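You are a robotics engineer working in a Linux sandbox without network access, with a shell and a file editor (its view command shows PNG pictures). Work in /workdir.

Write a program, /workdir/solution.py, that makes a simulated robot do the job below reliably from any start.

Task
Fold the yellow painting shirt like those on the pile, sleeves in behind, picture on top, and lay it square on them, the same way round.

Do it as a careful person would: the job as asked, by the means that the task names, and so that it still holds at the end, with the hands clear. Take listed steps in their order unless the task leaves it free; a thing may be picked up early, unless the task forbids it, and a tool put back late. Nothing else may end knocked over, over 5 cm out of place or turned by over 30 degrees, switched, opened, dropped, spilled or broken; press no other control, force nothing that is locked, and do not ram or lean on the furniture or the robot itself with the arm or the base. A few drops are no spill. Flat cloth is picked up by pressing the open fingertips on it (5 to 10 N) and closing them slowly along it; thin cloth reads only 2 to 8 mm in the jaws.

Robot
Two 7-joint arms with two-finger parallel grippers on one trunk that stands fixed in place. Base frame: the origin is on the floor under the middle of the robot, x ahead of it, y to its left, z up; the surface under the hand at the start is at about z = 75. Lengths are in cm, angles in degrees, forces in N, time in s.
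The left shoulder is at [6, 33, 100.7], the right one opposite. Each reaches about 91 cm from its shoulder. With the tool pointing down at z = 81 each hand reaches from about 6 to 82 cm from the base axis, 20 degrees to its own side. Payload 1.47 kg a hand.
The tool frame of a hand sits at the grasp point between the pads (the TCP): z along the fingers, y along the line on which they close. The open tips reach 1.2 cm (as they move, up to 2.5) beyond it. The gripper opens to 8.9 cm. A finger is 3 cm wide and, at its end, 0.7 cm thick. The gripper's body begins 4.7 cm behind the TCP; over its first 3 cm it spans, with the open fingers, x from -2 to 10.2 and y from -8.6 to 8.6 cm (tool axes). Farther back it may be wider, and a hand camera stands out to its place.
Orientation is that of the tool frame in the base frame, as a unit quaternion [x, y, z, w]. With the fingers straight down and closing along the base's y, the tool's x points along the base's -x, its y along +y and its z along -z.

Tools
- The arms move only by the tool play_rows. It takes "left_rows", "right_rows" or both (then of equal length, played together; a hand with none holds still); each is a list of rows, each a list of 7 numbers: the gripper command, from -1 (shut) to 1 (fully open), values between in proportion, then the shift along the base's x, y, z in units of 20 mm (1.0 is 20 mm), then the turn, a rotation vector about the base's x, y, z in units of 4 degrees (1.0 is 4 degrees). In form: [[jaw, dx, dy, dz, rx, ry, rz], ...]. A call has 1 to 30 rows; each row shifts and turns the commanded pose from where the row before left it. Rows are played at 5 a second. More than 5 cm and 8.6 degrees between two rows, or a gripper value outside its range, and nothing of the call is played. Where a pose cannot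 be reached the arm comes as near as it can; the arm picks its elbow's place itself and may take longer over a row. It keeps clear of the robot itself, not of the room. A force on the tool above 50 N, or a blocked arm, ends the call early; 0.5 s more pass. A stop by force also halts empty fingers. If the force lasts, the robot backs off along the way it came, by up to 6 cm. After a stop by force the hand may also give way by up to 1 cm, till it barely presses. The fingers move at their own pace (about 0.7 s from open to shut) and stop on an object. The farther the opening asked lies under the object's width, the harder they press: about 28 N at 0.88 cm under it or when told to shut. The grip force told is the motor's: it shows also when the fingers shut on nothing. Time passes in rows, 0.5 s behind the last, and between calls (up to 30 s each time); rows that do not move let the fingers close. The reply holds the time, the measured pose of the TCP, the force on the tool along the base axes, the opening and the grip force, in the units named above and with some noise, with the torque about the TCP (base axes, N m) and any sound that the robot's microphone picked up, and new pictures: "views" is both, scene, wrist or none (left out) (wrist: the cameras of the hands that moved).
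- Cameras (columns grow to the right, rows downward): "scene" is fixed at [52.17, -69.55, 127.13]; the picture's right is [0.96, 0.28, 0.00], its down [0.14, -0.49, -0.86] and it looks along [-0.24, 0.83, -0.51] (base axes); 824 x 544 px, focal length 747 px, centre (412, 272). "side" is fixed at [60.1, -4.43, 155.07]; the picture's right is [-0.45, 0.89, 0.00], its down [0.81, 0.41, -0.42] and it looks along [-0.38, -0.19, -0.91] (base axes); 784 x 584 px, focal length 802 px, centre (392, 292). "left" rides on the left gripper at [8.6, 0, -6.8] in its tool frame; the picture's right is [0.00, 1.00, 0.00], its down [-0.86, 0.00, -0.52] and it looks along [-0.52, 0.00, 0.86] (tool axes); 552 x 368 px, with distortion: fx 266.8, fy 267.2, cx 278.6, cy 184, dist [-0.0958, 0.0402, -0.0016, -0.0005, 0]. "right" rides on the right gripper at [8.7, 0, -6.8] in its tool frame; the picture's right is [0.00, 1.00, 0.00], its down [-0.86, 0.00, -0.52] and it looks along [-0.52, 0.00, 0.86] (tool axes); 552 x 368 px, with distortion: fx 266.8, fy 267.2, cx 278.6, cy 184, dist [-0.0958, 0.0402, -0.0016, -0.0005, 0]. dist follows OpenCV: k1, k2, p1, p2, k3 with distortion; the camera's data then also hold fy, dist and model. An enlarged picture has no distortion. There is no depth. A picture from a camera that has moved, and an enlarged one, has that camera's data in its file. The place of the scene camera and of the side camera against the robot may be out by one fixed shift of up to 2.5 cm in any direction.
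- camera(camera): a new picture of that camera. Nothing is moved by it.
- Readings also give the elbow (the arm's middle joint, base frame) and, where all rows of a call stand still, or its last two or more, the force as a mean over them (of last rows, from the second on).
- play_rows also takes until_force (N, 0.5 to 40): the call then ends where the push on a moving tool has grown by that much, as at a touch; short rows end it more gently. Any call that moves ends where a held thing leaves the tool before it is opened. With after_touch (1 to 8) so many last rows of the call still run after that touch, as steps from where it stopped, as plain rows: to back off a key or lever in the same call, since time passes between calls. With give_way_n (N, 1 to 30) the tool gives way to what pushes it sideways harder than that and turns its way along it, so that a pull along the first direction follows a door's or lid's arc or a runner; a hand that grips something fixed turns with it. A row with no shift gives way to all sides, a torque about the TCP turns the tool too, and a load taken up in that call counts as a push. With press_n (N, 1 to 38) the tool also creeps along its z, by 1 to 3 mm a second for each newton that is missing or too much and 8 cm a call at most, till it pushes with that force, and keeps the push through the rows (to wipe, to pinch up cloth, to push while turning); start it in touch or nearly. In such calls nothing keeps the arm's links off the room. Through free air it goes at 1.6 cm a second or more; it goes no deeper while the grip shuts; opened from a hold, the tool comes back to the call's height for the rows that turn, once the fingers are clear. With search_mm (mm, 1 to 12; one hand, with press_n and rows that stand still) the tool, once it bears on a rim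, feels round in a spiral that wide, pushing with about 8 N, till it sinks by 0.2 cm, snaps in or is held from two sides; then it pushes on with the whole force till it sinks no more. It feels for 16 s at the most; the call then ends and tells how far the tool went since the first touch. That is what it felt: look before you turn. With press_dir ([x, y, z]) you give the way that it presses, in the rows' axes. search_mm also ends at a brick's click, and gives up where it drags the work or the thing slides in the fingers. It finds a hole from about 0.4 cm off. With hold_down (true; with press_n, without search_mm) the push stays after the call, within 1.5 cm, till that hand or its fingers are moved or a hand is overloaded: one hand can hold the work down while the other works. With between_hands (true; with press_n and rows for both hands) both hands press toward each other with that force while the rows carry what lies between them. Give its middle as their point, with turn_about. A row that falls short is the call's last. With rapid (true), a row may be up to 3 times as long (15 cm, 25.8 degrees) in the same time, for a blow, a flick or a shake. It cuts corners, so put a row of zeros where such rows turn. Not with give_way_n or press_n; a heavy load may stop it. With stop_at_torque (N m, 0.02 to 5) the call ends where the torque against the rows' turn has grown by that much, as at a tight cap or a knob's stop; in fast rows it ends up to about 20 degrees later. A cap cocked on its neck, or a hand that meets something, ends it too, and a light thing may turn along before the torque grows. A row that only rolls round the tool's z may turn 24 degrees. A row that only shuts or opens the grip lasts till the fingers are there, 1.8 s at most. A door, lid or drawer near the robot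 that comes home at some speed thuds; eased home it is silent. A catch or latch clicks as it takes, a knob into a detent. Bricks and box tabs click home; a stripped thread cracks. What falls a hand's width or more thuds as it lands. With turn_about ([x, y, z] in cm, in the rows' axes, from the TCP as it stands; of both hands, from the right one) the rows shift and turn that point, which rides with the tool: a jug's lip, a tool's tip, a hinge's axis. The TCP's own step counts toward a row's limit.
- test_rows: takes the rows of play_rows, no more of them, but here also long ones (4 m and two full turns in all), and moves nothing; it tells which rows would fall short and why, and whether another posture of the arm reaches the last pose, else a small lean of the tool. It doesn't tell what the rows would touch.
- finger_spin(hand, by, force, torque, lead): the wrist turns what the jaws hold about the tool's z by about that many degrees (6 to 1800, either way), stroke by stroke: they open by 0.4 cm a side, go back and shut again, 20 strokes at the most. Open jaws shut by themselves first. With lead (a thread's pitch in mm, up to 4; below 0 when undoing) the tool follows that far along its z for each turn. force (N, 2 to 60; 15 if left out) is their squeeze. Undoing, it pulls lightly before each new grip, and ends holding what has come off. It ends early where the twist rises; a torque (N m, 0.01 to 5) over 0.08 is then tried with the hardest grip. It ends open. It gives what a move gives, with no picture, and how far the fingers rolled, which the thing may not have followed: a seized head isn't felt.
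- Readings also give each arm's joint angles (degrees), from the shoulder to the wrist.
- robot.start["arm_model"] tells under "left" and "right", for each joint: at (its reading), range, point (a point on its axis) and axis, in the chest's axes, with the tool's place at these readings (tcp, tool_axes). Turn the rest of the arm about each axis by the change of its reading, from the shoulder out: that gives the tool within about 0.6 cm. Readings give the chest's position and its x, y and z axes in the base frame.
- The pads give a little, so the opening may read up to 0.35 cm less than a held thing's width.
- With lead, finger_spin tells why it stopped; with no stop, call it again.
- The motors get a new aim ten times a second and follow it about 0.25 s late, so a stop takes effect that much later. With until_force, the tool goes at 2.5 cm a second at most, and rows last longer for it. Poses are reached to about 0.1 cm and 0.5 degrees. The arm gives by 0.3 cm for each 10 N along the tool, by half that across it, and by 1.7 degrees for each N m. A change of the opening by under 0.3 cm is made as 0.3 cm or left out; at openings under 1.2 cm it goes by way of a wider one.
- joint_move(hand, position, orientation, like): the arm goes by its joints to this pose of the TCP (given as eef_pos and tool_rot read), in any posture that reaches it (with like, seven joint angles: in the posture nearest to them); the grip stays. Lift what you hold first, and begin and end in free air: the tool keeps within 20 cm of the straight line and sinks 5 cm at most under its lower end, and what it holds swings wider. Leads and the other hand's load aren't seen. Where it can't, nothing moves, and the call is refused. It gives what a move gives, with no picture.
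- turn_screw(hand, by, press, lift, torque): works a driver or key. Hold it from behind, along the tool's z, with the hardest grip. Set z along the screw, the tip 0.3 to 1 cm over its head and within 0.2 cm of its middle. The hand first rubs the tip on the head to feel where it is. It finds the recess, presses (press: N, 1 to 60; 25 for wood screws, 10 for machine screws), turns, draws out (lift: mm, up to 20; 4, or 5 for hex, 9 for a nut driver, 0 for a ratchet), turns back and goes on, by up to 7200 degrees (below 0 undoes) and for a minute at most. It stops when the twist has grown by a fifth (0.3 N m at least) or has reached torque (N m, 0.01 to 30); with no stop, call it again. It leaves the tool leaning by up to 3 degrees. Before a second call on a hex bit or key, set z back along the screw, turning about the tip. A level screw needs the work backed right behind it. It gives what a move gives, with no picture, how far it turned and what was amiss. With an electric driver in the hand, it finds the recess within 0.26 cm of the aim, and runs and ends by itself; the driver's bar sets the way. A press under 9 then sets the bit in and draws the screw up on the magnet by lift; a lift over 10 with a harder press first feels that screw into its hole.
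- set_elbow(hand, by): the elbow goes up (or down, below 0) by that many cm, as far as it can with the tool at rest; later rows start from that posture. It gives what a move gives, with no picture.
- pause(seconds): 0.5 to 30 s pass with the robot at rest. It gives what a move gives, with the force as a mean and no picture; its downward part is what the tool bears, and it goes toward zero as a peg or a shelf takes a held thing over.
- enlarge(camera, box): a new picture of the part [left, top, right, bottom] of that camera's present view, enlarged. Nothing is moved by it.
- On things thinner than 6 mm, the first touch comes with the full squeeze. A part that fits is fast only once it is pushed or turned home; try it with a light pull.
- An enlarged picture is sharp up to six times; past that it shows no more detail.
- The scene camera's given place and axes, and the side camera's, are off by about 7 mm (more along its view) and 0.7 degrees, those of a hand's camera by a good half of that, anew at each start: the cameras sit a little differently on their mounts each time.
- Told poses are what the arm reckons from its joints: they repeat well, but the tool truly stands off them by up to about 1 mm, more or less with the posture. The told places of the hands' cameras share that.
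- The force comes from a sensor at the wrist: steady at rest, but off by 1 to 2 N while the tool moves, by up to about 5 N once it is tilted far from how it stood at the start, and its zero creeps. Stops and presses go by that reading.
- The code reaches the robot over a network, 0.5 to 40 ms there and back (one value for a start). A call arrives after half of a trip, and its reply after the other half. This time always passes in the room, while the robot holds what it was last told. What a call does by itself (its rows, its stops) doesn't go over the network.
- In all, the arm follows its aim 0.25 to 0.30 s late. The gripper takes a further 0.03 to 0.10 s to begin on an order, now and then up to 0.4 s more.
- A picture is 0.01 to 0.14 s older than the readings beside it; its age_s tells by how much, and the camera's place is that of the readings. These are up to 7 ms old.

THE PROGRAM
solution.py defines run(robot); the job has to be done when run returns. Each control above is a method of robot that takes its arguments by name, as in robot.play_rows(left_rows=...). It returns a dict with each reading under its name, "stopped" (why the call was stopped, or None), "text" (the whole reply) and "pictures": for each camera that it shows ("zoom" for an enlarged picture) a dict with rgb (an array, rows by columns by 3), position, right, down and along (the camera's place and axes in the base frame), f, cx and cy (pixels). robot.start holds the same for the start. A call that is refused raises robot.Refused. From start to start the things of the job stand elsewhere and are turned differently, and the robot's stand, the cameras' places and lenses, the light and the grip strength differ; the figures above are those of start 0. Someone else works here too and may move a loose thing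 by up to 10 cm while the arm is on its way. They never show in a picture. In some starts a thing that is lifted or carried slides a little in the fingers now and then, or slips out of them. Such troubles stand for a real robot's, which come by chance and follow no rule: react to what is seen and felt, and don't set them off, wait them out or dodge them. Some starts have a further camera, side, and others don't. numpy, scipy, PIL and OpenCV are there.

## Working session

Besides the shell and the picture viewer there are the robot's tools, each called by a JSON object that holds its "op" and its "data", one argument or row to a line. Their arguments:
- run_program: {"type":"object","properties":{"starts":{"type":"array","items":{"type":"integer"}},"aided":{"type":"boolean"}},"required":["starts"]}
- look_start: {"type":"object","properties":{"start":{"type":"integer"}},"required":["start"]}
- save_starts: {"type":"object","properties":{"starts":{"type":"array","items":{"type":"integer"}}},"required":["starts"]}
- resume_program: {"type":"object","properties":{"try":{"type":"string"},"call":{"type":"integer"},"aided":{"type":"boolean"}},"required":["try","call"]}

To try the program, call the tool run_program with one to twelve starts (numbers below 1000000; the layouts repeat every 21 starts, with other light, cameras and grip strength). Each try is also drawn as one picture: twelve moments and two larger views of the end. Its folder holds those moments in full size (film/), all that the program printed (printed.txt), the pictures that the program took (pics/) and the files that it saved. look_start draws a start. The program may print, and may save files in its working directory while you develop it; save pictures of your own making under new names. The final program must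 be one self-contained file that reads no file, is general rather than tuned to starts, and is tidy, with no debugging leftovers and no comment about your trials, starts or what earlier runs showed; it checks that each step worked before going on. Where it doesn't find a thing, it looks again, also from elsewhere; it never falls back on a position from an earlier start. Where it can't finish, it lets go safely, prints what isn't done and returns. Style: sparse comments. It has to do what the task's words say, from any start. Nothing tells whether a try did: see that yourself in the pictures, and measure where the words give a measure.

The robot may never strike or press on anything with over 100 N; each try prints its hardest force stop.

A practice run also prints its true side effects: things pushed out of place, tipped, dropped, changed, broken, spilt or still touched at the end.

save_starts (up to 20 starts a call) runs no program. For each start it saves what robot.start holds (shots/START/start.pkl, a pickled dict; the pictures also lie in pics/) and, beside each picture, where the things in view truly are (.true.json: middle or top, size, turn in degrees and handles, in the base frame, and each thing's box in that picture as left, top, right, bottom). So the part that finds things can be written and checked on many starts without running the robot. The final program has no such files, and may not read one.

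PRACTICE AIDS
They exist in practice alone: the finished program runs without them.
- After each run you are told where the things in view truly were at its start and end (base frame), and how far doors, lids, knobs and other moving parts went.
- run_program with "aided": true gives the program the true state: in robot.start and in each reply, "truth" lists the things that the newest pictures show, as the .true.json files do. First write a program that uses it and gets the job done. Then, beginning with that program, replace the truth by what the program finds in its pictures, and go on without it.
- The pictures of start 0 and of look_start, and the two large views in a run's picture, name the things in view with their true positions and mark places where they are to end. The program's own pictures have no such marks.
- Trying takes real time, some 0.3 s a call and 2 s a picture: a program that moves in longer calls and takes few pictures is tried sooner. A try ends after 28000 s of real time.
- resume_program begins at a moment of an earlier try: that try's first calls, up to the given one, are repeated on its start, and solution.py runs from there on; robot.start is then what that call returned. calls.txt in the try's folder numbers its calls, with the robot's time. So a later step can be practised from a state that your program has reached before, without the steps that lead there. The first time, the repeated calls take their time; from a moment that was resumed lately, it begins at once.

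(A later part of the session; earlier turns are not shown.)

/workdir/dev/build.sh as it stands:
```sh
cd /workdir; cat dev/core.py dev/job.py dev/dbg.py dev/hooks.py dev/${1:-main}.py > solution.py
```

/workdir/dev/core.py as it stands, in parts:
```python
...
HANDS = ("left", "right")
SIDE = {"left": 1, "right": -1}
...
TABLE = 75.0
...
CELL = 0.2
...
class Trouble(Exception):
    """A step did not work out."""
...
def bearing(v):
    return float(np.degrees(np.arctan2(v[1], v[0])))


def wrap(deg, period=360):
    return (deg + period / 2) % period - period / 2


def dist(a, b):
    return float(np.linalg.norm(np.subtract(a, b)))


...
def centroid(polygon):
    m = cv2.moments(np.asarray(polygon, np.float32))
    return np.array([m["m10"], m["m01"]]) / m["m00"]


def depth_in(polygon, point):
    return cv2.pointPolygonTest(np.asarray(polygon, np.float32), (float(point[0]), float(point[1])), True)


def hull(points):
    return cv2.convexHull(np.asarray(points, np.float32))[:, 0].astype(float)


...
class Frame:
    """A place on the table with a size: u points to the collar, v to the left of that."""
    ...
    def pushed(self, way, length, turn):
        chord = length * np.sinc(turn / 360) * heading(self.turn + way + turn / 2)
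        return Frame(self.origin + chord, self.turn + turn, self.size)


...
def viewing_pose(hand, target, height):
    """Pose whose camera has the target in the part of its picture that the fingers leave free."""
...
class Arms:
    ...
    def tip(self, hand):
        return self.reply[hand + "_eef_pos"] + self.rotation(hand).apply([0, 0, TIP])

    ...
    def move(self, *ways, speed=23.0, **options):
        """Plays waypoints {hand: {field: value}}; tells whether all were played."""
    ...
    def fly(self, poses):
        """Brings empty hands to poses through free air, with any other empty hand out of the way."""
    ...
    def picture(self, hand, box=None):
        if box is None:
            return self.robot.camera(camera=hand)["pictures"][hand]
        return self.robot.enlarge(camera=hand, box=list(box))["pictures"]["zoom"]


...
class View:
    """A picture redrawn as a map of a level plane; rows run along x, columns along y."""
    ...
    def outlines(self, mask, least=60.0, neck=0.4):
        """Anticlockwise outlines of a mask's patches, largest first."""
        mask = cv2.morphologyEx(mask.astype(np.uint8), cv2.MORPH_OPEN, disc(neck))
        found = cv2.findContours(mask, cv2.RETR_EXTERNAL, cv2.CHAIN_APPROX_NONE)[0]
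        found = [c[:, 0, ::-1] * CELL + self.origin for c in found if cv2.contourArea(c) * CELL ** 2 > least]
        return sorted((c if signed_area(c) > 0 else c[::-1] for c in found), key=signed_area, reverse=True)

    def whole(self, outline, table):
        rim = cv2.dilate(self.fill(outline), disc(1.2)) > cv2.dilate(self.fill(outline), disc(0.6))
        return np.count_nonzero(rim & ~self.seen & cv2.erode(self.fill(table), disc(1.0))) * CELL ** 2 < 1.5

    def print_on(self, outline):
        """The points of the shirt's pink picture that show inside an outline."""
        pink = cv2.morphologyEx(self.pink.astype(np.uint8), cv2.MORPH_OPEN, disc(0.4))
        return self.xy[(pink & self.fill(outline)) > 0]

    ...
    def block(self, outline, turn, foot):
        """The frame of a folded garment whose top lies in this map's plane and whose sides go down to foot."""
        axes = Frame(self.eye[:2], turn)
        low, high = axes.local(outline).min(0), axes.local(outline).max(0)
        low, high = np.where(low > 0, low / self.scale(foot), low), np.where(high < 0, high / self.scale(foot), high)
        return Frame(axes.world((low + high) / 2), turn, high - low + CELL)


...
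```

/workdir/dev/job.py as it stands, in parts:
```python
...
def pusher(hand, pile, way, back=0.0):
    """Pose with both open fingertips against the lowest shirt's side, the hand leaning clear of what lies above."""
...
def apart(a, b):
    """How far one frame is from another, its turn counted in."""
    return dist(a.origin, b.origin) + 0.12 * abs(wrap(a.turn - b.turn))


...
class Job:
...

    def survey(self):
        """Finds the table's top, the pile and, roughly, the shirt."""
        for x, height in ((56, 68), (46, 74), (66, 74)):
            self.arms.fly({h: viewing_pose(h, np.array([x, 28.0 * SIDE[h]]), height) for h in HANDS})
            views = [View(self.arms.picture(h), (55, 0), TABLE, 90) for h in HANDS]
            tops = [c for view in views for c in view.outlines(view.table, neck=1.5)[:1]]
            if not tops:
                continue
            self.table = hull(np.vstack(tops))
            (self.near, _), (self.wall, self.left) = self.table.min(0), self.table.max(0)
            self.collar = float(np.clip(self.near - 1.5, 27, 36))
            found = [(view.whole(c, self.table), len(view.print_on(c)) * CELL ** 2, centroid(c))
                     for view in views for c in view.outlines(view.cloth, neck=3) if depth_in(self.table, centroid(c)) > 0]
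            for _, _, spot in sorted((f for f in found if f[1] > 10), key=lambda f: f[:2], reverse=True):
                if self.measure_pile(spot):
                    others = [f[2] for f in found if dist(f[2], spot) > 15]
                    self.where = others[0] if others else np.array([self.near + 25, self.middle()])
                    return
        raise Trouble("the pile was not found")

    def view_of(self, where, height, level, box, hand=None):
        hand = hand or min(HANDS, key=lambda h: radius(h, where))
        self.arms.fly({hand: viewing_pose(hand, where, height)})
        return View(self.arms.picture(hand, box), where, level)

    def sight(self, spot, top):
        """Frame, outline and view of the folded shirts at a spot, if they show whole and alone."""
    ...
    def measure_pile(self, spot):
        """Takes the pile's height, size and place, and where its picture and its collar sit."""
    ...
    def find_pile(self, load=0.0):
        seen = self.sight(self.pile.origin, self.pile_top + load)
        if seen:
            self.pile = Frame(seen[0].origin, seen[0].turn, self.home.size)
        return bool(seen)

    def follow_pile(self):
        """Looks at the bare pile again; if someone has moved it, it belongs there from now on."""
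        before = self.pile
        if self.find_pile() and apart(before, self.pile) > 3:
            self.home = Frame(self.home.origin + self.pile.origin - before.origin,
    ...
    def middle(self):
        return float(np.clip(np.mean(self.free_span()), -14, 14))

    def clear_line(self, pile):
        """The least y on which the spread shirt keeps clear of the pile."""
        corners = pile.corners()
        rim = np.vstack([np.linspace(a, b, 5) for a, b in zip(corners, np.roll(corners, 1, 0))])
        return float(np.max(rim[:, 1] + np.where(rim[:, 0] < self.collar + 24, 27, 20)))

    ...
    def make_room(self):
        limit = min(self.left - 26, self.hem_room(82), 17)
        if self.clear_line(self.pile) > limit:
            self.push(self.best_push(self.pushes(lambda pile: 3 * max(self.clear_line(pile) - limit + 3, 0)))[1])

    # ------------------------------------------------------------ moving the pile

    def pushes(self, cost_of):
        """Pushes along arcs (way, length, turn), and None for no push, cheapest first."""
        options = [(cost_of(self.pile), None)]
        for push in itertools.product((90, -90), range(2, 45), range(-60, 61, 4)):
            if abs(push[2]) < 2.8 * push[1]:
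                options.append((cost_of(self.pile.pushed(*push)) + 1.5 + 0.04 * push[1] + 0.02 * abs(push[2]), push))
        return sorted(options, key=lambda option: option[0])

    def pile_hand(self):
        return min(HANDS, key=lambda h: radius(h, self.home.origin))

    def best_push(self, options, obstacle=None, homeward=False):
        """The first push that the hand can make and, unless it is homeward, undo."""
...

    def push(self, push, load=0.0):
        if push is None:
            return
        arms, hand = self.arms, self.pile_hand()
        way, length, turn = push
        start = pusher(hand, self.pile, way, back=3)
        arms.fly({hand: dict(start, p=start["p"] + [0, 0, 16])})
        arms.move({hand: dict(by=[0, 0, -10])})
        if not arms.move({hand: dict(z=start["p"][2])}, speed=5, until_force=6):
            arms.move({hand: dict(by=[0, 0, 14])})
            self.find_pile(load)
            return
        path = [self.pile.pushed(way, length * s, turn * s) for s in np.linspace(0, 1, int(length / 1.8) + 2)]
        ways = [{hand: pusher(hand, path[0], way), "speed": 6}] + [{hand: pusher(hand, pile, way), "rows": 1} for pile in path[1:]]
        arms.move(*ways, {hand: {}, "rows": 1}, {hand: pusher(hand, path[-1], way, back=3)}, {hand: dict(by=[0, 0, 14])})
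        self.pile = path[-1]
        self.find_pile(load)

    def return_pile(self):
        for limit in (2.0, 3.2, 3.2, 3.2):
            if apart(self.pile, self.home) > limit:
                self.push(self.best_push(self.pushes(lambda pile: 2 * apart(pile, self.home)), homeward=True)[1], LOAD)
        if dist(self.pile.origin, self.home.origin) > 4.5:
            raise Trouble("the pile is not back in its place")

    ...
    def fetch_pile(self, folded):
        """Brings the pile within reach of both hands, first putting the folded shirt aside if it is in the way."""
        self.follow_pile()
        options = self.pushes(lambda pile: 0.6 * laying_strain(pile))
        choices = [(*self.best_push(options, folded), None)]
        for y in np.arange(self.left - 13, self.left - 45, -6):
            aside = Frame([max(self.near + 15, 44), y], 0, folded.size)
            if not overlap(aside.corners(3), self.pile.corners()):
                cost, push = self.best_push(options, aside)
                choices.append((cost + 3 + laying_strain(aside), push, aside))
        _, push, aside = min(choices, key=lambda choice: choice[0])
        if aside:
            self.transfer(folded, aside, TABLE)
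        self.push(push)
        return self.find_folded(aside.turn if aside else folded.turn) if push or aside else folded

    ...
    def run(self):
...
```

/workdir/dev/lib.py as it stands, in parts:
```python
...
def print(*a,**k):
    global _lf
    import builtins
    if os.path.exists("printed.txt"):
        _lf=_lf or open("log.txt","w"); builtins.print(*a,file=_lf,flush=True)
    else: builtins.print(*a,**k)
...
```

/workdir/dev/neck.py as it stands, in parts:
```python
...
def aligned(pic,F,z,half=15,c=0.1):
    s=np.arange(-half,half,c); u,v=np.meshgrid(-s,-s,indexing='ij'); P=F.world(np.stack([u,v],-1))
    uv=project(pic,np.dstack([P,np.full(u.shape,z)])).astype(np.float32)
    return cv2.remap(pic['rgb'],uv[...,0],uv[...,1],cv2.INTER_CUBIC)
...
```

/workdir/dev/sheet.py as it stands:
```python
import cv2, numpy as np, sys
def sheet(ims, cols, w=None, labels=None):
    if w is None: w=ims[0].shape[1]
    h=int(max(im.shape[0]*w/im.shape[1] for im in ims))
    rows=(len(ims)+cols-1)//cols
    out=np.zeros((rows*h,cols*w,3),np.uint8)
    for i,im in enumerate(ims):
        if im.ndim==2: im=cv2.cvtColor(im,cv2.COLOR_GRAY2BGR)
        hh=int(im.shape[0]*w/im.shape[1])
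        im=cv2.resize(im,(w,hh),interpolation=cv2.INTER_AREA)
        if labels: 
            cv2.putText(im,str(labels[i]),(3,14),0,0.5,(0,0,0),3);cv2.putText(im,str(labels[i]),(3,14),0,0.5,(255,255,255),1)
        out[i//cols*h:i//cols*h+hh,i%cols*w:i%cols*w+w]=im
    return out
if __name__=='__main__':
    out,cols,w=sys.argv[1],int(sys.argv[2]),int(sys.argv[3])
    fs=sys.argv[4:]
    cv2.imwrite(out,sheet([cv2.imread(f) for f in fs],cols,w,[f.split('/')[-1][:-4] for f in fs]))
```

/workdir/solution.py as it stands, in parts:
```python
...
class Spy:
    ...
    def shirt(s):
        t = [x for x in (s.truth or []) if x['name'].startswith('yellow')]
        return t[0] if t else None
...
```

```bash
cd /workdir; grep -E '^AT|^>> push|STOP|Error' runs/054_start58/log.txt | cut -c1-200; grep ' push t' runs/054_start58/log.txt | cut -c1-130 | sed -n '2~3p'
```

```text
>> push call 0 ((-90,36,-60),2.50)
AT home F([ 68.3 -62.4],-25,[0. 0.]) low [0.3 0. ] -2.0 neck [ 9.1 -0.4] mid [-1.4 -0. ]
>> push call 6 ((90,41,60),2.50)
AT fetch F([ 64.7 -22.3],37,[0. 0.]) low [ 0.2 -0. ] 0.0 neck [ 9.1 -0.4] mid [-1.4  0.1]
>> push call 13 ((-90,42,-60),2.50)
AT home F([ 69.6 -63. ],-25,[0. 0.]) low [0.3 0.1] -1.0 neck [ 9.1 -0.4] mid [-1.4  0.1]
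>> push call 20 ((90,43,60),2.50)
#23 push t=389.0(+3.2,7r) R=106 |r [ 63.2 -74.5  76.8] e=0.2 F[ 0.5 -0.2  2.6] w=8.88 J[-26,58,-17,66,21,52,68] STOP stopped in row 7 (right hand): the force on the tool changed by as much as was aske
AT fetch F([ 69.6 -63. ],-25,[0. 0.]) low [0.3 0.1] -1.0 neck [ 9.1 -0.4] mid [-1.4  0.1]
>> push call 26 (None,2.50)
AT home F([ 69.6 -63. ],-25,[0. 0.]) low [0.3 0.1] -1.0 neck [ 9.1 -0.4] mid [-1.4  0.1]
>> push call 26 ((90,43,60),2.50)
AT fetch F([ 65.8 -20.8],37,[0. 0.]) low [ 0.1 -0.2] 0.0 neck [ 9.1 -0.4] mid [-1.5  0.2]
>> push call 33 ((-90,44,-60),2.50)
AT home F([ 70.5 -62.9],-24,[0. 0.]) low [0.1 0. ] 0.0 neck [ 9.1 -0.7] mid [-1.5 -0. ]
>> push call 40 ((90,44,60),2.50)
#43 push t=437.0(+3.4,7r) R=184 |r [ 63.8 -74.4  76.9] e=0.2 F[-0.4 -0.3  2. ] w=8.88 J[-25,59,-19,65,25,53,66] STOP stopped in row 7 (right hand): the force on the tool changed by as much as was aske
AT fetch F([ 70.5 -62.9],-24,[0. 0.]) low [0.1 0. ] 0.0 neck [ 9.1 -0.7] mid [-1.5 -0. ]
>> push call 46 (None,2.50)
AT home F([ 70.5 -62.9],-24,[0. 0.]) low [0.1 0. ] 0.0 neck [ 9.1 -0.7] mid [-1.5 -0. ]
>> push call 46 ((90,44,60),2.50)
AT fetch F([ 66.5 -19.3],36,[0. 0.]) low [-0.1 -0.4] 1.0 neck [ 9.1 -0.6] mid [-1.5 -0. ]
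#3 push t=336.3(+3.0,6r) R=3 |r [ 56.8 -17.1  76.8] e=0.0 F[-0.1 -0.1  0.7] w=8.88 J[-1,30,23,116,-41,40,-74] 
#9 push t=352.6(+3.0,7r) R=36 |r [ 62.  -74.1  76.8] e=0.2 F[-0.8  0.1  1.9] w=8.88 J[-30,57,-12,66,19,55,67] 
#15 push t=366.3(+1.2,3r) R=69 |r [ 56.1 -11.7  82.8] e=0.1 F[-0.5 -0.5  1. ] w=8.88 J[8,24,21,111,-31,48,-78] 
#18 push t=378.8(+2.0,3r) R=101 |r [ 74.  -50.2  91. ] e=0.2 F[-0.7 -0.2  1. ] w=8.88 J[-15,50,6,55,-15,72,-74] 
#24 push t=390.5(+1.5,4r) R=107 |r [ 63.2 -74.5  90.8] e=0.1 F[-0.5 -0.1  1.1] w=8.88 J[-26,49,-19,59,18,68,70] 
#30 push t=409.1(+7.4,30r) R=144 |r [ 72.9 -32.8  79.9] e=0.3 F[-0.6 -0.1  0.9] w=8.88 J[-2,58,-2,56,12,74,47] 
#36 push t=419.4(+3.0,7r) R=149 |r [ 57.1 -10.1  76.7] e=0.1 F[-0.6  0.   1. ] w=8.88 J[16,33,13,108,-32,42,-75] 
#42 push t=433.6(+1.2,3r) R=183 |r [ 63.9 -74.4  83.1] e=0.3 F[-0.1 -0.2  1.5] w=8.88 J[-25,54,-20,63,24,59,67] 
#48 push t=445.6(+2.0,3r) R=189 |r [ 64.  -74.4  83.2] e=0.1 F[-0.6  0.2  0.8] w=8.88 J[-25,54,-20,63,23,60,68] 
#51 push t=457.6(+1.5,4r) R=224 |r [ 73.4 -31.6  90.8] e=0.0 F[-0.2  0.   1. ] w=8.88 J[1,49,-5,55,12,78,50] 
```

```bash
cd /workdir; python3 - <<'E'
p='dev/job.py'; s=open(p).read()
def rep(a,b):
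    global s
    assert s.count(a)==1,(s.count(a),a); s=s.replace(a,b)
i=s.index('    def push(self, push'); j=s.index('    def return_pile')
s=s[:i]+'''    def push(self, push, load=0.0):
        """Tells whether the pile arrived."""
        if push is None:
            return True
        arms, hand = self.arms, self.pile_hand()
        way, length, turn = push
        path = [self.pile.pushed(way, length * s, turn * s) for s in np.linspace(0, 1, int(length / 1.8) + 2)]
        start = pusher(hand, self.pile, way, back=3)
        arms.fly({hand: dict(start, p=start["p"] + [0, 0, 16])})
        arms.move({hand: dict(by=[0, 0, -7])})
        arms.move({hand: dict(z=start["p"][2])}, speed=5, until_force=6)
        if arms.tip(hand)[2] < start["p"][2] + 0.9:
            arms.move({hand: pusher(hand, path[0], way), "speed": 6}, *({hand: pusher(hand, pile, way), "rows": 1} for pile in path[1:]),
                      {hand: {}, "rows": 1}, {hand: pusher(hand, path[-1], way, back=3)})
            self.pile = path[-1]
        arms.move({hand: dict(by=[0, 0, 14])})
        self.find_pile(load)
        return apart(self.pile, path[-1]) < 6

'''+s[j:]
rep('''        if self.clear_line(self.pile) > limit:
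            self.push(self.best_push(self.pushes(lambda pile: 3 * max(self.clear_line(pile) - limit + 3, 0)))[1])
''','''        if self.clear_line(self.pile) > limit:
            _, push = self.best_push(self.pushes(lambda pile: 3 * max(self.clear_line(pile) - limit + 3, 0)))
            if not self.push(push):
                raise Trouble("the pile did not move aside")
''')
rep('''        self.push(push)
        return self.find_folded''','''        if not self.push(push):
            raise Trouble("the pile did not come within reach")
        return self.find_folded''')
open(p,'w').write(s)
E
sed -i 's/^CAP = .*/CAP = 1000/' dev/dbg.py; sh dev/build.sh;  timeout 550 python3 dev/mock2.py 3 16 2>&1 | grep -E 'TROUBLE|Error|EXC|====|Not done|<< inspect' | cut -c1-150 | head -40
```

```text
===== 3
<< inspect 0.48 F([65.8 -4.1],50,[23.8 19.8]) [([69.0, -5.6, 78.1], 34.0), ([69.5, -5.1, 76.0], 31.0)]
<< inspect 0.49 F([67.9 -6.2],42,[23.8 19.8]) [([69.0, -5.6, 78.1], 34.0), ([69.5, -5.1, 76.0], 31.0)]
===== 16
<< inspect 0.56 F([ 64.9 -32.8],33,[23.7 19.7]) [([67.0, -63.4, 78.1], -26.0), ([67.9, -63.0, 76.0], -29.0)]
<< inspect 0.56 F([ 66.6 -63.3],-27,[23.7 19.7]) [([67.0, -63.4, 78.1], -26.0), ([67.9, -63.0, 76.0], -29.0)]
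```

```bash
cd /workdir; python3 - <<'E'
p='dev/job.py'; s=open(p).read()
def rep(a,b):
    global s
    assert s.count(a)==1,(s.count(a),a); s=s.replace(a,b)
i=s.index('    def survey(self)'); j=s.index('    def view_of')
s=s[:i]+'''    def overview(self, x=56, height=68):
        self.arms.fly({h: viewing_pose(h, np.array([x, 28.0 * SIDE[h]]), height) for h in HANDS})
        return [View(self.arms.picture(h), (55, 0), TABLE, 90) for h in HANDS]

    def patches(self, views, least_print=0.0):
        """The middles of the cloth patches on the table, the likeliest pile first."""
        found = [(view.whole(c, self.table), len(view.print_on(c)) * CELL ** 2, centroid(c))
                 for view in views for c in view.outlines(view.cloth, neck=3)]
        found.sort(key=lambda patch: patch[:2], reverse=True)
        return [spot for _, area, spot in found if area >= least_print and depth_in(self.table, spot) > 0]

    def survey(self):
        """Finds the table's top, the pile and, roughly, the shirt."""
        for x, height in ((56, 68), (46, 74), (66, 74)):
            views = self.overview(x, height)
            tops = [c for view in views for c in view.outlines(view.table, neck=1.5)[:1]]
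            if not tops:
                continue
            self.table = hull(np.vstack(tops))
            (self.near, _), (self.wall, self.left) = self.table.min(0), self.table.max(0)
            self.collar = float(np.clip(self.near - 1.5, 27, 36))
            for spot in self.patches(views, 10):
                if self.measure_pile(spot):
                    others = [other for other in self.patches(views) if dist(other, spot) > 15]
                    self.where = others[0] if others else np.array([self.near + 25, self.middle()])
                    return
        raise Trouble("the pile was not found")

'''+s[j:]
rep('''        seen = self.sight(self.pile.origin, self.pile_top + load)
        if seen:
            self.pile = Frame(seen[0].origin, seen[0].turn, self.home.size)
        return bool(seen)
''','''        seen = self.sight(self.pile.origin, self.pile_top + load)
        if not seen:
            for spot in self.patches(self.overview(), 10):
                if not seen and (load or dist(spot, self.where) > 15):
                    seen = self.sight(spot, self.pile_top + load)
        if seen:
            self.pile = Frame(seen[0].origin, seen[0].turn, self.home.size)
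        return bool(seen)
''')
open(p,'w').write(s)
E
grep -c 'find_pile False' runs/04[89]_start*/log.txt runs/051_start*/log.txt | grep -v ':0'
cat > dev/final.sh <<'E'
cd /workdir; (cat dev/core.py dev/job.py; printf '\n\ndef run(robot):\n    Job(robot).run()\n') > solution.py
E
sh dev/build.sh;  timeout 550 python3 dev/mock2.py 3 16 7 2>&1 | grep -E 'TROUBLE|Error|EXC|====|Not done|<< inspect' | cut -c1-150 | head -40; sh dev/final.sh; python3 - <<'E'
import ast,re,collections
src=open('/workdir/solution.py').read(); t=ast.parse(src)
names=[n.name for n in ast.walk(t) if isinstance(n,(ast.FunctionDef,ast.ClassDef))]+[x.id for n in t.body if isinstance(n,ast.Assign) for x in n.targets]
print([n for n in names if len(re.findall(r'\b'+n+r'\b',src))<2], max(map(len,src.split('\n'))), src.count('\n'))
for f in ast.walk(t):
    if isinstance(f,ast.FunctionDef):
        st={n.id for n in ast.walk(f) if isinstance(n,ast.Name) and isinstance(n.ctx,ast.Store)}|{a.arg for a in f.args.args}; ld={n.id for n in ast.walk(f) if isinstance(n,ast.Name) and isinstance(n.ctx,ast.Load)}
        if st-ld-{'_'}: print(f.name,st-ld-{'_'})
E
```

```text
runs/048_start25/log.txt:2
runs/048_start29/log.txt:2
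runs/048_start33/log.txt:2
runs/048_start37/log.txt:2
===== 3
<< inspect 0.48 F([65.8 -4.1],50,[23.8 19.8]) [([69.0, -5.6, 78.1], 34.0), ([69.5, -5.1, 76.0], 31.0)]
<< inspect 0.49 F([67.9 -6.2],42,[23.8 19.8]) [([69.0, -5.6, 78.1], 34.0), ([69.5, -5.1, 76.0], 31.0)]
===== 16
<< inspect 0.56 F([ 64.9 -32.8],33,[23.7 19.7]) [([67.0, -63.4, 78.1], -26.0), ([67.9, -63.0, 76.0], -29.0)]
<< inspect 0.56 F([ 66.6 -63.3],-27,[23.7 19.7]) [([67.0, -63.4, 78.1], -26.0), ([67.9, -63.0, 76.0], -29.0)]
===== 7
<< inspect 1.52 F([ 45.  -34.8],7,[24.  19.9]) [([45.2, -34.8, 78.1], 7.0), ([46.4, -33.9, 76.0], 5.0)]
!! TROUBLE spread the shirt was not found
!! TROUBLE spread the shirt was not found
!! TROUBLE spread the shirt was not found
!! TROUBLE spread the shirt was not found
!! TROUBLE spread the shirt was not found
!! TROUBLE spread the shirt was not found
!! TROUBLE spread the shirt was not found
Not done: the shirt was not found
[] 137 1189
```

{"op": "run_program", "data": {
  "starts": [100,101,102,103,104,105,106,107,108,109,110,111]
}}

```text
start 100: the program ran to its end; ended at 408 s after 180 calls; force stops 0; side effects: none; picture: runs/055_start100/film.png
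truly, at the start (base frame, cm): yellow painting shirt middle [67.2, -29.5, 77.6], its own corners (two of the hem, then the upper outer ends) [[69.0, -30.0, 75.1], [65.0, -24.6, 75.1], [62.5, -21.2, 75.5], [74.5, -36.1, 75.1]], the middle of its top edge [66.0, -18.1, 75.1], 24% lying open; folded painting shirt middle [67.0, -63.3, 78.1], turned -116.0 degrees; folded painting shirt middle [67.9, -62.9, 76.0], turned -119.0 degrees
truly, at the end (base frame, cm): yellow painting shirt middle [66.6, -61.9, 80.6], its own corners (two of the hem, then the upper outer ends) [[74.8, -61.6, 80.2], [72.2, -70.4, 79.9], [72.5, -65.5, 80.5], [68.4, -62.3, 81.1]], the middle of its top edge [77.3, -66.8, 79.3], 28% lying open

start 101: the program ran to its end; ended at 373 s after 176 calls; force stops 0; side effects: none; picture: runs/055_start101/film.png
truly, at the start (base frame, cm): yellow painting shirt middle [54.3, -10.6, 77.6], its own corners (two of the hem, then the upper outer ends) [[56.0, -11.2, 75.1], [52.5, -5.5, 75.1], [50.3, -1.9, 75.5], [61.0, -17.8, 75.1]], the middle of its top edge [54.0, 0.9, 75.1], 24% lying open; folded painting shirt middle [48.2, -43.4, 78.1], turned -82.0 degrees; folded painting shirt middle [49.4, -42.4, 76.0], turned -85.0 degrees
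truly, at the end (base frame, cm): yellow painting shirt middle [47.3, -44.2, 80.6], its own corners (two of the hem, then the upper outer ends) [[54.8, -40.0, 80.8], [56.2, -48.6, 79.3], [53.1, -49.0, 81.4], [49.9, -43.8, 80.0]], the middle of its top edge [58.5, -43.3, 79.3], 28% lying open; folded painting shirt middle [48.4, -43.8, 78.1], turned -85.0 degrees; folded painting shirt middle [49.5, -43.3, 76.0], turned -86.0 degrees

start 102: the program ran to its end; ended at 362 s after 170 calls; force stops 0; side effects: none; picture: runs/055_start102/film.png
truly, at the start (base frame, cm): yellow painting shirt middle [59.8, -12.2, 77.6], its own corners (two of the hem, then the upper outer ends) [[61.7, -12.5, 75.1], [57.2, -7.6, 75.1], [54.3, -4.5, 75.5], [67.8, -18.0, 75.1]], the middle of its top edge [57.4, -1.0, 75.1], 24% lying open; folded painting shirt middle [50.5, -45.3, 78.1], turned -92.0 degrees; folded painting shirt middle [51.5, -45.2, 76.0], turned -95.0 degrees
truly, at the end (base frame, cm): yellow painting shirt middle [49.9, -45.6, 80.5], its own corners (two of the hem, then the upper outer ends) [[59.1, -42.7, 79.3], [55.8, -49.3, 79.9], [52.1, -48.3, 81.3], [51.7, -48.7, 81.0]], the middle of its top edge [62.1, -45.7, 79.3], 28% lying open; folded painting shirt middle [50.6, -45.3, 78.1], turned -94.0 degrees; folded painting shirt middle [51.4, -45.7, 76.0], turned -95.0 degrees

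start 103: the program ran to its end; ended at 333 s after 153 calls; force stops 0; side effects: none; picture: runs/055_start103/film.png
truly, at the start (base frame, cm): yellow painting shirt middle [49.5, -11.5, 77.6], its own corners (two of the hem, then the upper outer ends) [[51.2, -12.2, 75.1], [48.0, -6.4, 75.1], [46.0, -2.7, 75.5], [55.8, -19.1, 75.1]], the middle of its top edge [49.9, 0.0, 75.1], 24% lying open; folded painting shirt middle [37.9, -39.9, 78.1], turned -86.0 degrees; folded painting shirt middle [39.1, -39.2, 76.0], turned -88.0 degrees
truly, at the end (base frame, cm): yellow painting shirt middle [35.8, -40.0, 80.5], its own corners (two of the hem, then the upper outer ends) [[45.5, -36.2, 79.5], [45.3, -42.9, 79.7], [39.1, -43.4, 81.2], [38.6, -35.5, 80.0]], the middle of its top edge [46.9, -39.7, 79.3], 26% lying open; folded painting shirt middle [37.9, -39.9, 78.1], turned -86.0 degrees; folded painting shirt middle [39.1, -39.2, 76.0], turned -88.0 degrees

start 104: the program ran to its end; ended at 757 s after 343 calls; force stops 0; side effects: none; picture: runs/055_start104/film.png
truly, at the start (base frame, cm): yellow painting shirt middle [45.9, 4.6, 77.6], its own corners (two of the hem, then the upper outer ends) [[47.5, 3.6, 75.1], [45.3, 9.9, 75.1], [44.0, 13.9, 75.5], [50.8, -4.0, 75.1]], the middle of its top edge [48.3, 15.8, 75.1], 24% lying open; folded painting shirt middle [46.5, -22.1, 78.1], turned -59.0 degrees; folded painting shirt middle [47.0, -21.6, 76.0], turned -61.0 degrees
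truly, at the end (base frame, cm): yellow painting shirt middle [45.7, -24.0, 80.5], its own corners (two of the hem, then the upper outer ends) [[50.4, -15.9, 79.8], [54.9, -24.8, 80.2], [52.7, -22.5, 80.9], [45.9, -18.9, 80.2]], the middle of its top edge [55.4, -17.9, 79.3], 29% lying open; folded painting shirt middle [46.3, -25.1, 78.1], turned -61.0 degrees; folded painting shirt middle [46.9, -22.5, 76.0], turned -62.0 degrees

start 105: the program ran to its end; ended at 1414 s after 620 calls; force stops 1, the hardest at 50 N; side effects: none; picture: runs/055_start105/film.png
truly, at the start (base frame, cm): yellow painting shirt middle [46.1, -20.8, 77.6], its own corners (two of the hem, then the upper outer ends) [[47.7, -21.8, 75.1], [45.5, -15.5, 75.1], [44.0, -11.5, 75.5], [51.2, -29.3, 75.1]], the middle of its top edge [48.2, -9.5, 75.1], 24% lying open; folded painting shirt middle [36.0, -58.2, 78.1], turned -95.0 degrees; folded painting shirt middle [37.0, -58.3, 76.0], turned -98.0 degrees
truly, at the end (base frame, cm): yellow painting shirt middle [33.9, -59.6, 80.6], its own corners (two of the hem, then the upper outer ends) [[43.6, -57.6, 80.0], [41.1, -65.9, 80.0], [33.4, -63.6, 80.7], [37.7, -56.4, 79.7]], the middle of its top edge [45.1, -60.8, 79.3], 27% lying open; folded painting shirt middle [35.5, -58.9, 78.1], turned -99.0 degrees; folded painting shirt middle [36.3, -58.8, 76.0], turned -97.0 degrees

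start 106: the program ran to its end; ended at 782 s after 357 calls; force stops 0; side effects: none; picture: runs/055_start106/film.png
truly, at the start (base frame, cm): yellow painting shirt middle [50.0, -8.1, 77.6], its own corners (two of the hem, then the upper outer ends) [[51.8, -8.5, 75.1], [47.6, -3.3, 75.1], [44.9, 0.0, 75.5], [57.5, -14.4, 75.1]], the middle of its top edge [48.3, 3.3, 75.1], 24% lying open; folded painting shirt middle [37.6, -41.8, 78.1], turned -69.0 degrees; folded painting shirt middle [38.4, -40.9, 76.0], turned -72.0 degrees
truly, at the end (base frame, cm): yellow painting shirt middle [35.6, -42.6, 80.6], its own corners (two of the hem, then the upper outer ends) [[41.6, -34.5, 80.4], [43.7, -47.1, 80.3], [42.4, -42.2, 79.8], [38.4, -39.0, 79.7]], the middle of its top edge [47.0, -37.7, 79.3], 28% lying open; folded painting shirt middle [37.5, -41.6, 78.1], turned -69.0 degrees; folded painting shirt middle [38.4, -40.8, 76.0], turned -72.0 degrees

start 107: the program ran to its end; ended at 426 s after 196 calls; force stops 0; side effects: none; picture: runs/055_start107/film.png
truly, at the start (base frame, cm): yellow painting shirt middle [65.3, -19.6, 77.6], its own corners (two of the hem, then the upper outer ends) [[66.7, -20.9, 75.1], [65.4, -14.3, 75.1], [64.6, -10.2, 75.5], [69.0, -28.8, 75.1]], the middle of its top edge [69.1, -8.8, 75.1], 24% lying open; folded painting shirt middle [53.4, -51.9, 78.1], turned -82.0 degrees; folded painting shirt middle [54.5, -50.9, 76.0], turned -85.0 degrees
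truly, at the end (base frame, cm): yellow painting shirt middle [51.8, -51.6, 80.4], its own corners (two of the hem, then the upper outer ends) [[61.9, -44.0, 79.6], [61.4, -52.9, 80.0], [53.9, -54.4, 80.4], [54.8, -56.9, 80.2]], the middle of its top edge [62.5, -49.3, 79.3], 27% lying open; folded painting shirt middle [54.0, -51.4, 78.1], turned -82.0 degrees; folded painting shirt middle [55.1, -50.6, 76.0], turned -83.0 degrees

start 108: the program ran to its end; ended at 1035 s after 458 calls; force stops 0; side effects: none; picture: runs/055_start108/film.png
truly, at the start (base frame, cm): yellow painting shirt middle [62.6, 30.9, 77.6], its own corners (two of the hem, then the upper outer ends) [[64.4, 30.5, 75.1], [60.1, 35.6, 75.1], [57.4, 38.8, 75.5], [70.3, 24.7, 75.1]], the middle of its top edge [60.6, 42.2, 75.1], 24% lying open; folded painting shirt middle [69.0, -5.6, 78.1], turned -56.0 degrees
truly, at the end (base frame, cm): yellow painting shirt middle [67.1, -8.2, 80.5], its own corners (two of the hem, then the upper outer ends) [[71.5, -0.4, 79.6], [76.4, -6.1, 80.2], [73.0, -6.1, 82.0], [67.9, -4.9, 80.9]], the middle of its top edge [76.6, -2.0, 79.3], 29% lying open

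start 109: the program ran to its end; ended at 440 s after 199 calls; force stops 0; side effects: none; picture: runs/055_start109/film.png
truly, at the start (base frame, cm): yellow painting shirt middle [57.9, -21.3, 77.6], its own corners (two of the hem, then the upper outer ends) [[59.5, -22.3, 75.1], [57.3, -16.0, 75.1], [55.8, -12.0, 75.5], [63.0, -29.8, 75.1]], the middle of its top edge [60.1, -10.0, 75.1], 24% lying open; folded painting shirt middle [46.8, -56.5, 78.1], turned -83.0 degrees; folded painting shirt middle [48.0, -55.6, 76.0], turned -86.0 degrees
truly, at the end (base frame, cm): yellow painting shirt middle [45.2, -56.8, 80.4], its own corners (two of the hem, then the upper outer ends) [[55.3, -53.2, 80.0], [55.5, -60.2, 80.0], [46.5, -52.5, 81.2], [48.7, -59.8, 80.4]], the middle of its top edge [56.4, -57.0, 79.3], 28% lying open; folded painting shirt middle [46.8, -56.5, 78.1], turned -86.0 degrees; folded painting shirt middle [47.8, -56.2, 76.0], turned -87.0 degrees

start 110: the program ran to its end; ended at 332 s after 163 calls; force stops 0; side effects: none; picture: runs/055_start110/film.png
truly, at the start (base frame, cm): yellow painting shirt middle [57.0, -15.6, 77.6], its own corners (two of the hem, then the upper outer ends) [[58.7, -16.5, 75.1], [55.8, -10.4, 75.1], [54.0, -6.6, 75.5], [62.9, -23.6, 75.1]], the middle of its top edge [58.0, -4.2, 75.1], 24% lying open; folded painting shirt middle [41.9, -52.3, 78.1], turned -77.0 degrees; folded painting shirt middle [42.9, -51.0, 76.0], turned -79.0 degrees
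truly, at the end (base frame, cm): yellow painting shirt middle [42.5, -54.5, 80.5], its own corners (two of the hem, then the upper outer ends) [[49.0, -48.5, 79.9], [53.7, -58.5, 79.9], [46.9, -59.9, 80.1], [43.8, -49.2, 80.3]], the middle of its top edge [53.0, -52.6, 79.3], 28% lying open; folded painting shirt middle [42.3, -53.7, 78.1], turned -80.0 degrees; folded painting shirt middle [43.4, -53.0, 76.0], turned -81.0 degrees

start 111: the program ran to its end; ended at 384 s after 185 calls; force stops 0; side effects: none; picture: runs/055_start111/film.png
truly, at the start (base frame, cm): yellow painting shirt middle [59.6, -7.1, 77.6], its own corners (two of the hem, then the upper outer ends) [[61.5, -7.5, 75.1], [57.3, -2.2, 75.1], [54.7, 1.1, 75.5], [67.1, -13.5, 75.1]], the middle of its top edge [58.1, 4.3, 75.1], 24% lying open; folded painting shirt middle [59.0, -48.6, 78.1], turned -100.0 degrees
truly, at the end (base frame, cm): yellow painting shirt middle [57.8, -49.1, 80.5], its own corners (two of the hem, then the upper outer ends) [[67.0, -48.7, 79.7], [67.9, -55.5, 79.7], [59.6, -50.9, 79.6], [59.5, -46.3, 80.7]], the middle of its top edge [68.3, -50.4, 79.4], 26% lying open; folded painting shirt middle [59.5, -49.5, 78.1], turned -101.0 degrees; folded painting shirt middle [60.2, -50.3, 76.0], turned -103.0 degrees
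```

```bash
cd /workdir; cat runs/055_start*/printed.txt; ls runs/055_start105 runs/055_start105/film; ls runs/055_start105/pics | tail -6; head -c 900 runs/055_start105/calls.txt; echo; tail -n 12 runs/055_start105/calls.txt | cut -c1-250; cat $(ls runs/055_start105/pics/*.json | tail -1) | head -c 600
```

```text
runs/055_start105:
calls.txt
film
film.png
pics
printed.txt
solution.py

runs/055_start105/film:
00_0s.png
01_39s.png
02_91s.png
03_136s.png
04_225s.png
05_314s.png
06_491s.png
07_682s.png
08_845s.png
09_993s.png
10_1223s.png
11_1414s.png
671_zoom.json
671_zoom.png
678_zoom.json
678_zoom.png
680_zoom.json
680_zoom.png
1 3.2 s play_rows
2 3.2 s camera
3 3.4 s camera
4 5.1 s play_rows
5 7.6 s play_rows
6 7.6 s enlarge
7 9.0 s play_rows
8 12.7 s play_rows
9 13.6 s play_rows
10 15.0 s play_rows
11 15.0 s enlarge
12 17.6 s play_rows
13 17.6 s enlarge
14 19.7 s play_rows
15 21.7 s play_rows
16 23.8 s play_rows
17 27.4 s play_rows
18 30.9 s play_rows
19 32.7 s play_rows
20 34.2 s play_rows
21 37.3 s play_rows
22 37.3 s enlarge
23 39.4 s play_rows
24 41.3 s play_rows
25 43.5 s play_rows
26 46.8 s play_rows
27 50.2 s play_rows
28 52.5 s play_rows
29 52.5 s enlarge
30 55.3 s play_rows
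31 56.5 s play_rows
32 58.6 s play_rows
33 61.8 s play_rows
34 65.5 s play_rows
35 68.2 s play_rows
36 70.5 s play_rows
37 73.5 s play_rows
38 73.5 s enlarge
39 76.6 s play_rows
40 77.8 s play_rows
41 80.0 s play_rows
42 85.1 s play_rows
43 88.8 s play_rows
44 90.8 s play_rows
45 92.6 s play_rows
46 95.5 s play_rows
47 95.5 s enla
609 1398.3 s play_rows
610 1398.3 s enlarge
611 1400.8 s play_rows
612 1401.7 s play_rows
613 1405.9 s play_rows
614 1407.8 s play_rows
615 1409.2 s play_rows
616 1411.6 s play_rows
617 1411.6 s enlarge
618 1412.4 s play_rows
619 1412.4 s enlarge
620 1413.6 s play_rows
{"position": [34.33, -59.34, 120.88], "right": [-0.683, -0.7304, 0.0066], "down": [-0.7192, 0.6741, 0.1683], "along": [-0.1273, 0.1102, -0.9857], "f": 366.4, "cx": 279.3, "cy": 269.5, "age_s": 0.112}
```

View /workdir/runs/055_start104/film.png

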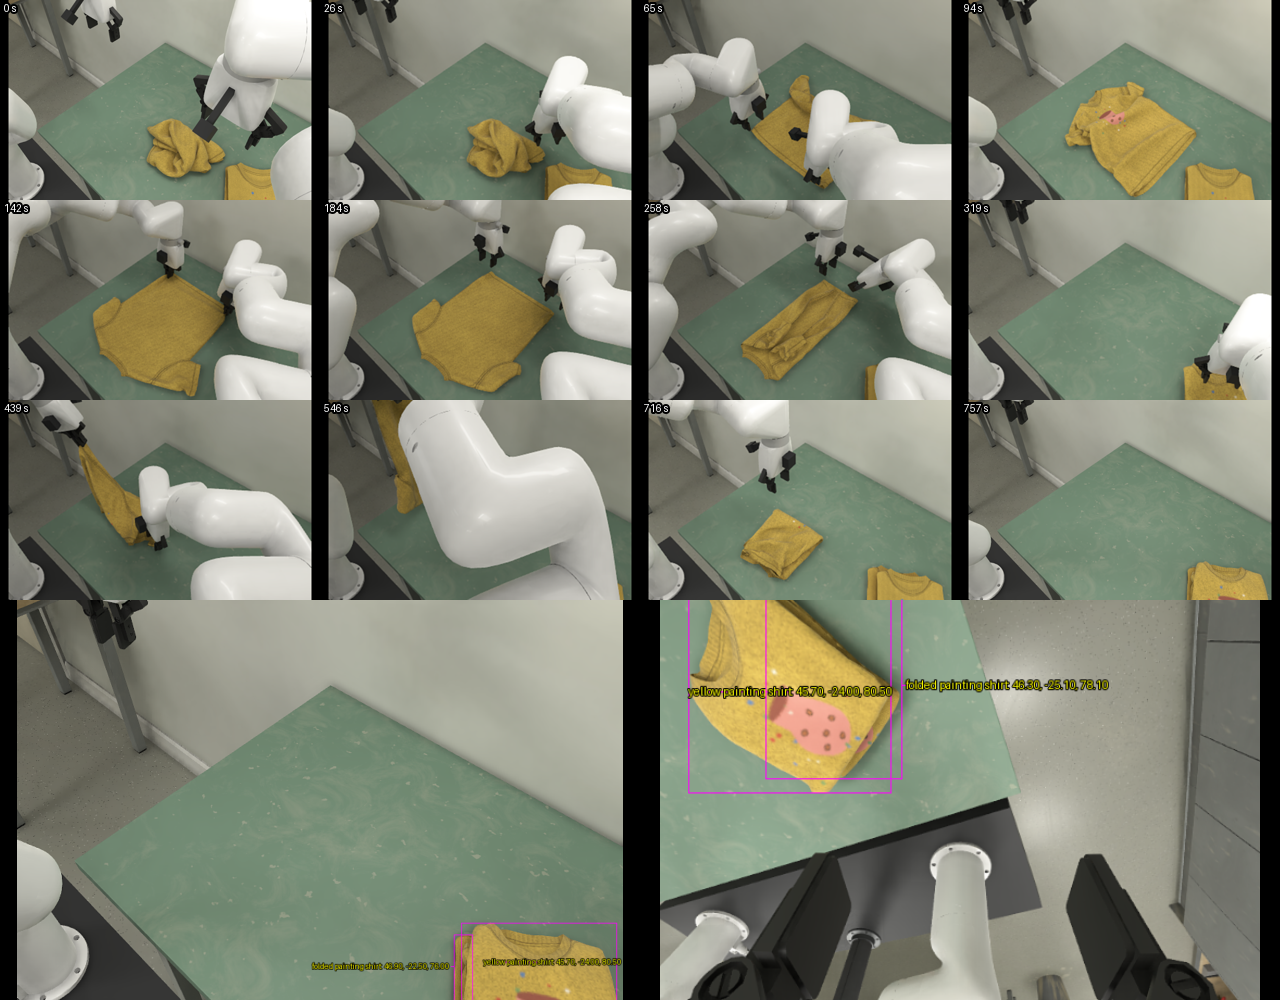

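```bash
cd /workdir; cat > dev/ends.py <<'E'
import sys,json; sys.path.insert(0,'/workdir/dev')
from neck import *
def pics(d):
    for f in sorted(glob.glob(d+'/pics/*_zoom.json'),key=lambda f:int(f.split('/')[-1].split('_')[0])):
        p=json.load(open(f)); p={k:(np.array(v) if isinstance(v,list) else v) for k,v in p.items()}; p['file']=f[:-5]+'.png'; yield p
def load(p): p['rgb']=cv2.imread(p['file'])[...,::-1].copy(); return p
def aim(p,z=79):
    d=p['along']+p['down']*(cv2.imread(p['file']).shape[0]/2-p['cy'])/p['f']; return (p['position']+d*(z-p['position'][2])/d[2])[:2]
def blockof(p,top):
    v=View(load(p),aim(p),top-1.2)
    for o in v.outlines(v.cloth)+v.outlines(v.cloth,neck=3):
        _,sides,angle=cv2.minAreaRect(np.float32(o)); pic=v.print_on(o)
        if 16<min(sides)<27 and max(sides)<31 and len(pic)*CELL**2>10 and dist(centroid(o),aim(p))<16:
            turn=angle+90*round((bearing(centroid(o)-pic.mean(0))-angle)/90); return v.block(o,wrap(turn),TABLE+.5),o,v
if __name__=='__main__':
  run,mode,cols,w=sys.argv[1],sys.argv[2],int(sys.argv[3]),int(sys.argv[4]); ims=[];L=[]
  for d in sorted(glob.glob(f'/workdir/runs/{run}_start*')):
    s=d.split('start')[-1]
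    if sys.argv[5:] and s not in sys.argv[5:]: continue
    P=list(pics(d)); S=[p for p in P if abs(p['f']-P[0]['f'])<3]
    for p in (S if mode=='all' else [S[1],S[-1]] if mode=='ends' else P):
        b=blockof(p,81) if mode!='every' else None; F=b[0] if b else Frame(aim(p,76),0)
        ims.append(aligned(load(p),F,80.5 if b else 76,15 if b else 35,.1 if b else .2)[...,::-1]); L.append(f"{s} #{p['file'].split('/')[-1][:3]} "+(f'{F.size[0]:.1f}x{F.size[1]:.1f}' if b else ''))
    if mode!='ends':
        while len(ims)%cols: ims.append(np.zeros((300,300,3),np.uint8)); L.append('')
  cv2.imwrite('/workdir/pics/a.png',sheet(ims,cols,w,L))
E
python3 dev/ends.py 055 ends 6 240
```

```text
(no output)
```

View /workdir/pics/a.png

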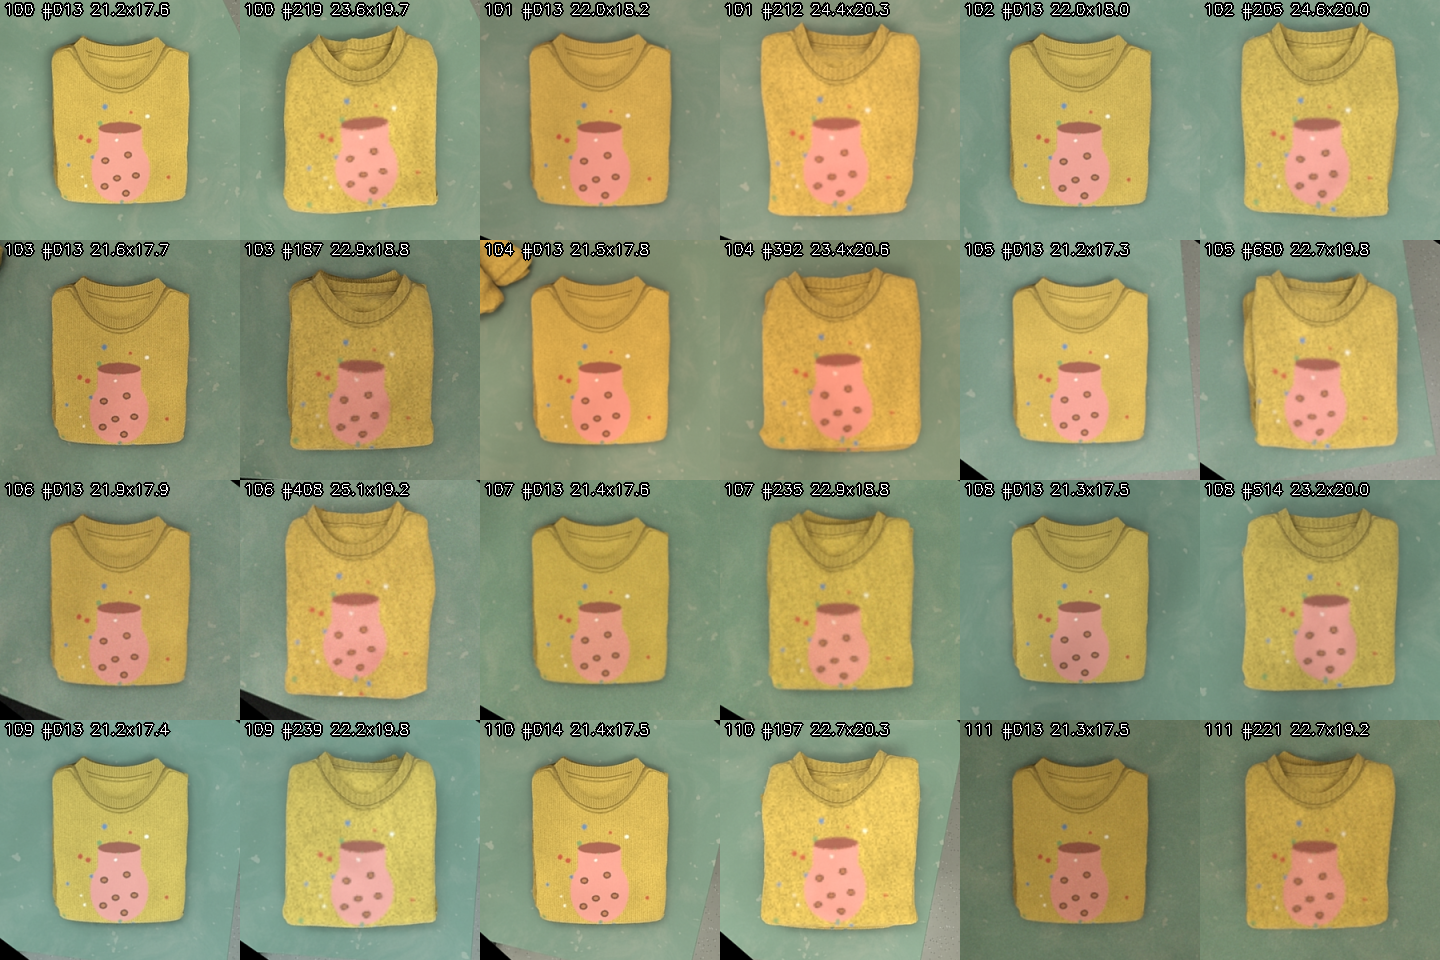

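```bash
cd /workdir; python3 dev/ends.py 055 all 8 180 104 105 106 108; grep -v -E 'play_rows$|enlarge$|camera$' runs/055_start105/calls.txt | head
```

```text
139 326.2 s joint_move
248 566.7 s joint_move
262 591.6 s joint_move
263 594.7 s joint_move
272 616.9 s joint_move
330 734.7 s joint_move
369 830.8 s joint_move
596 1371.5 s joint_move
```

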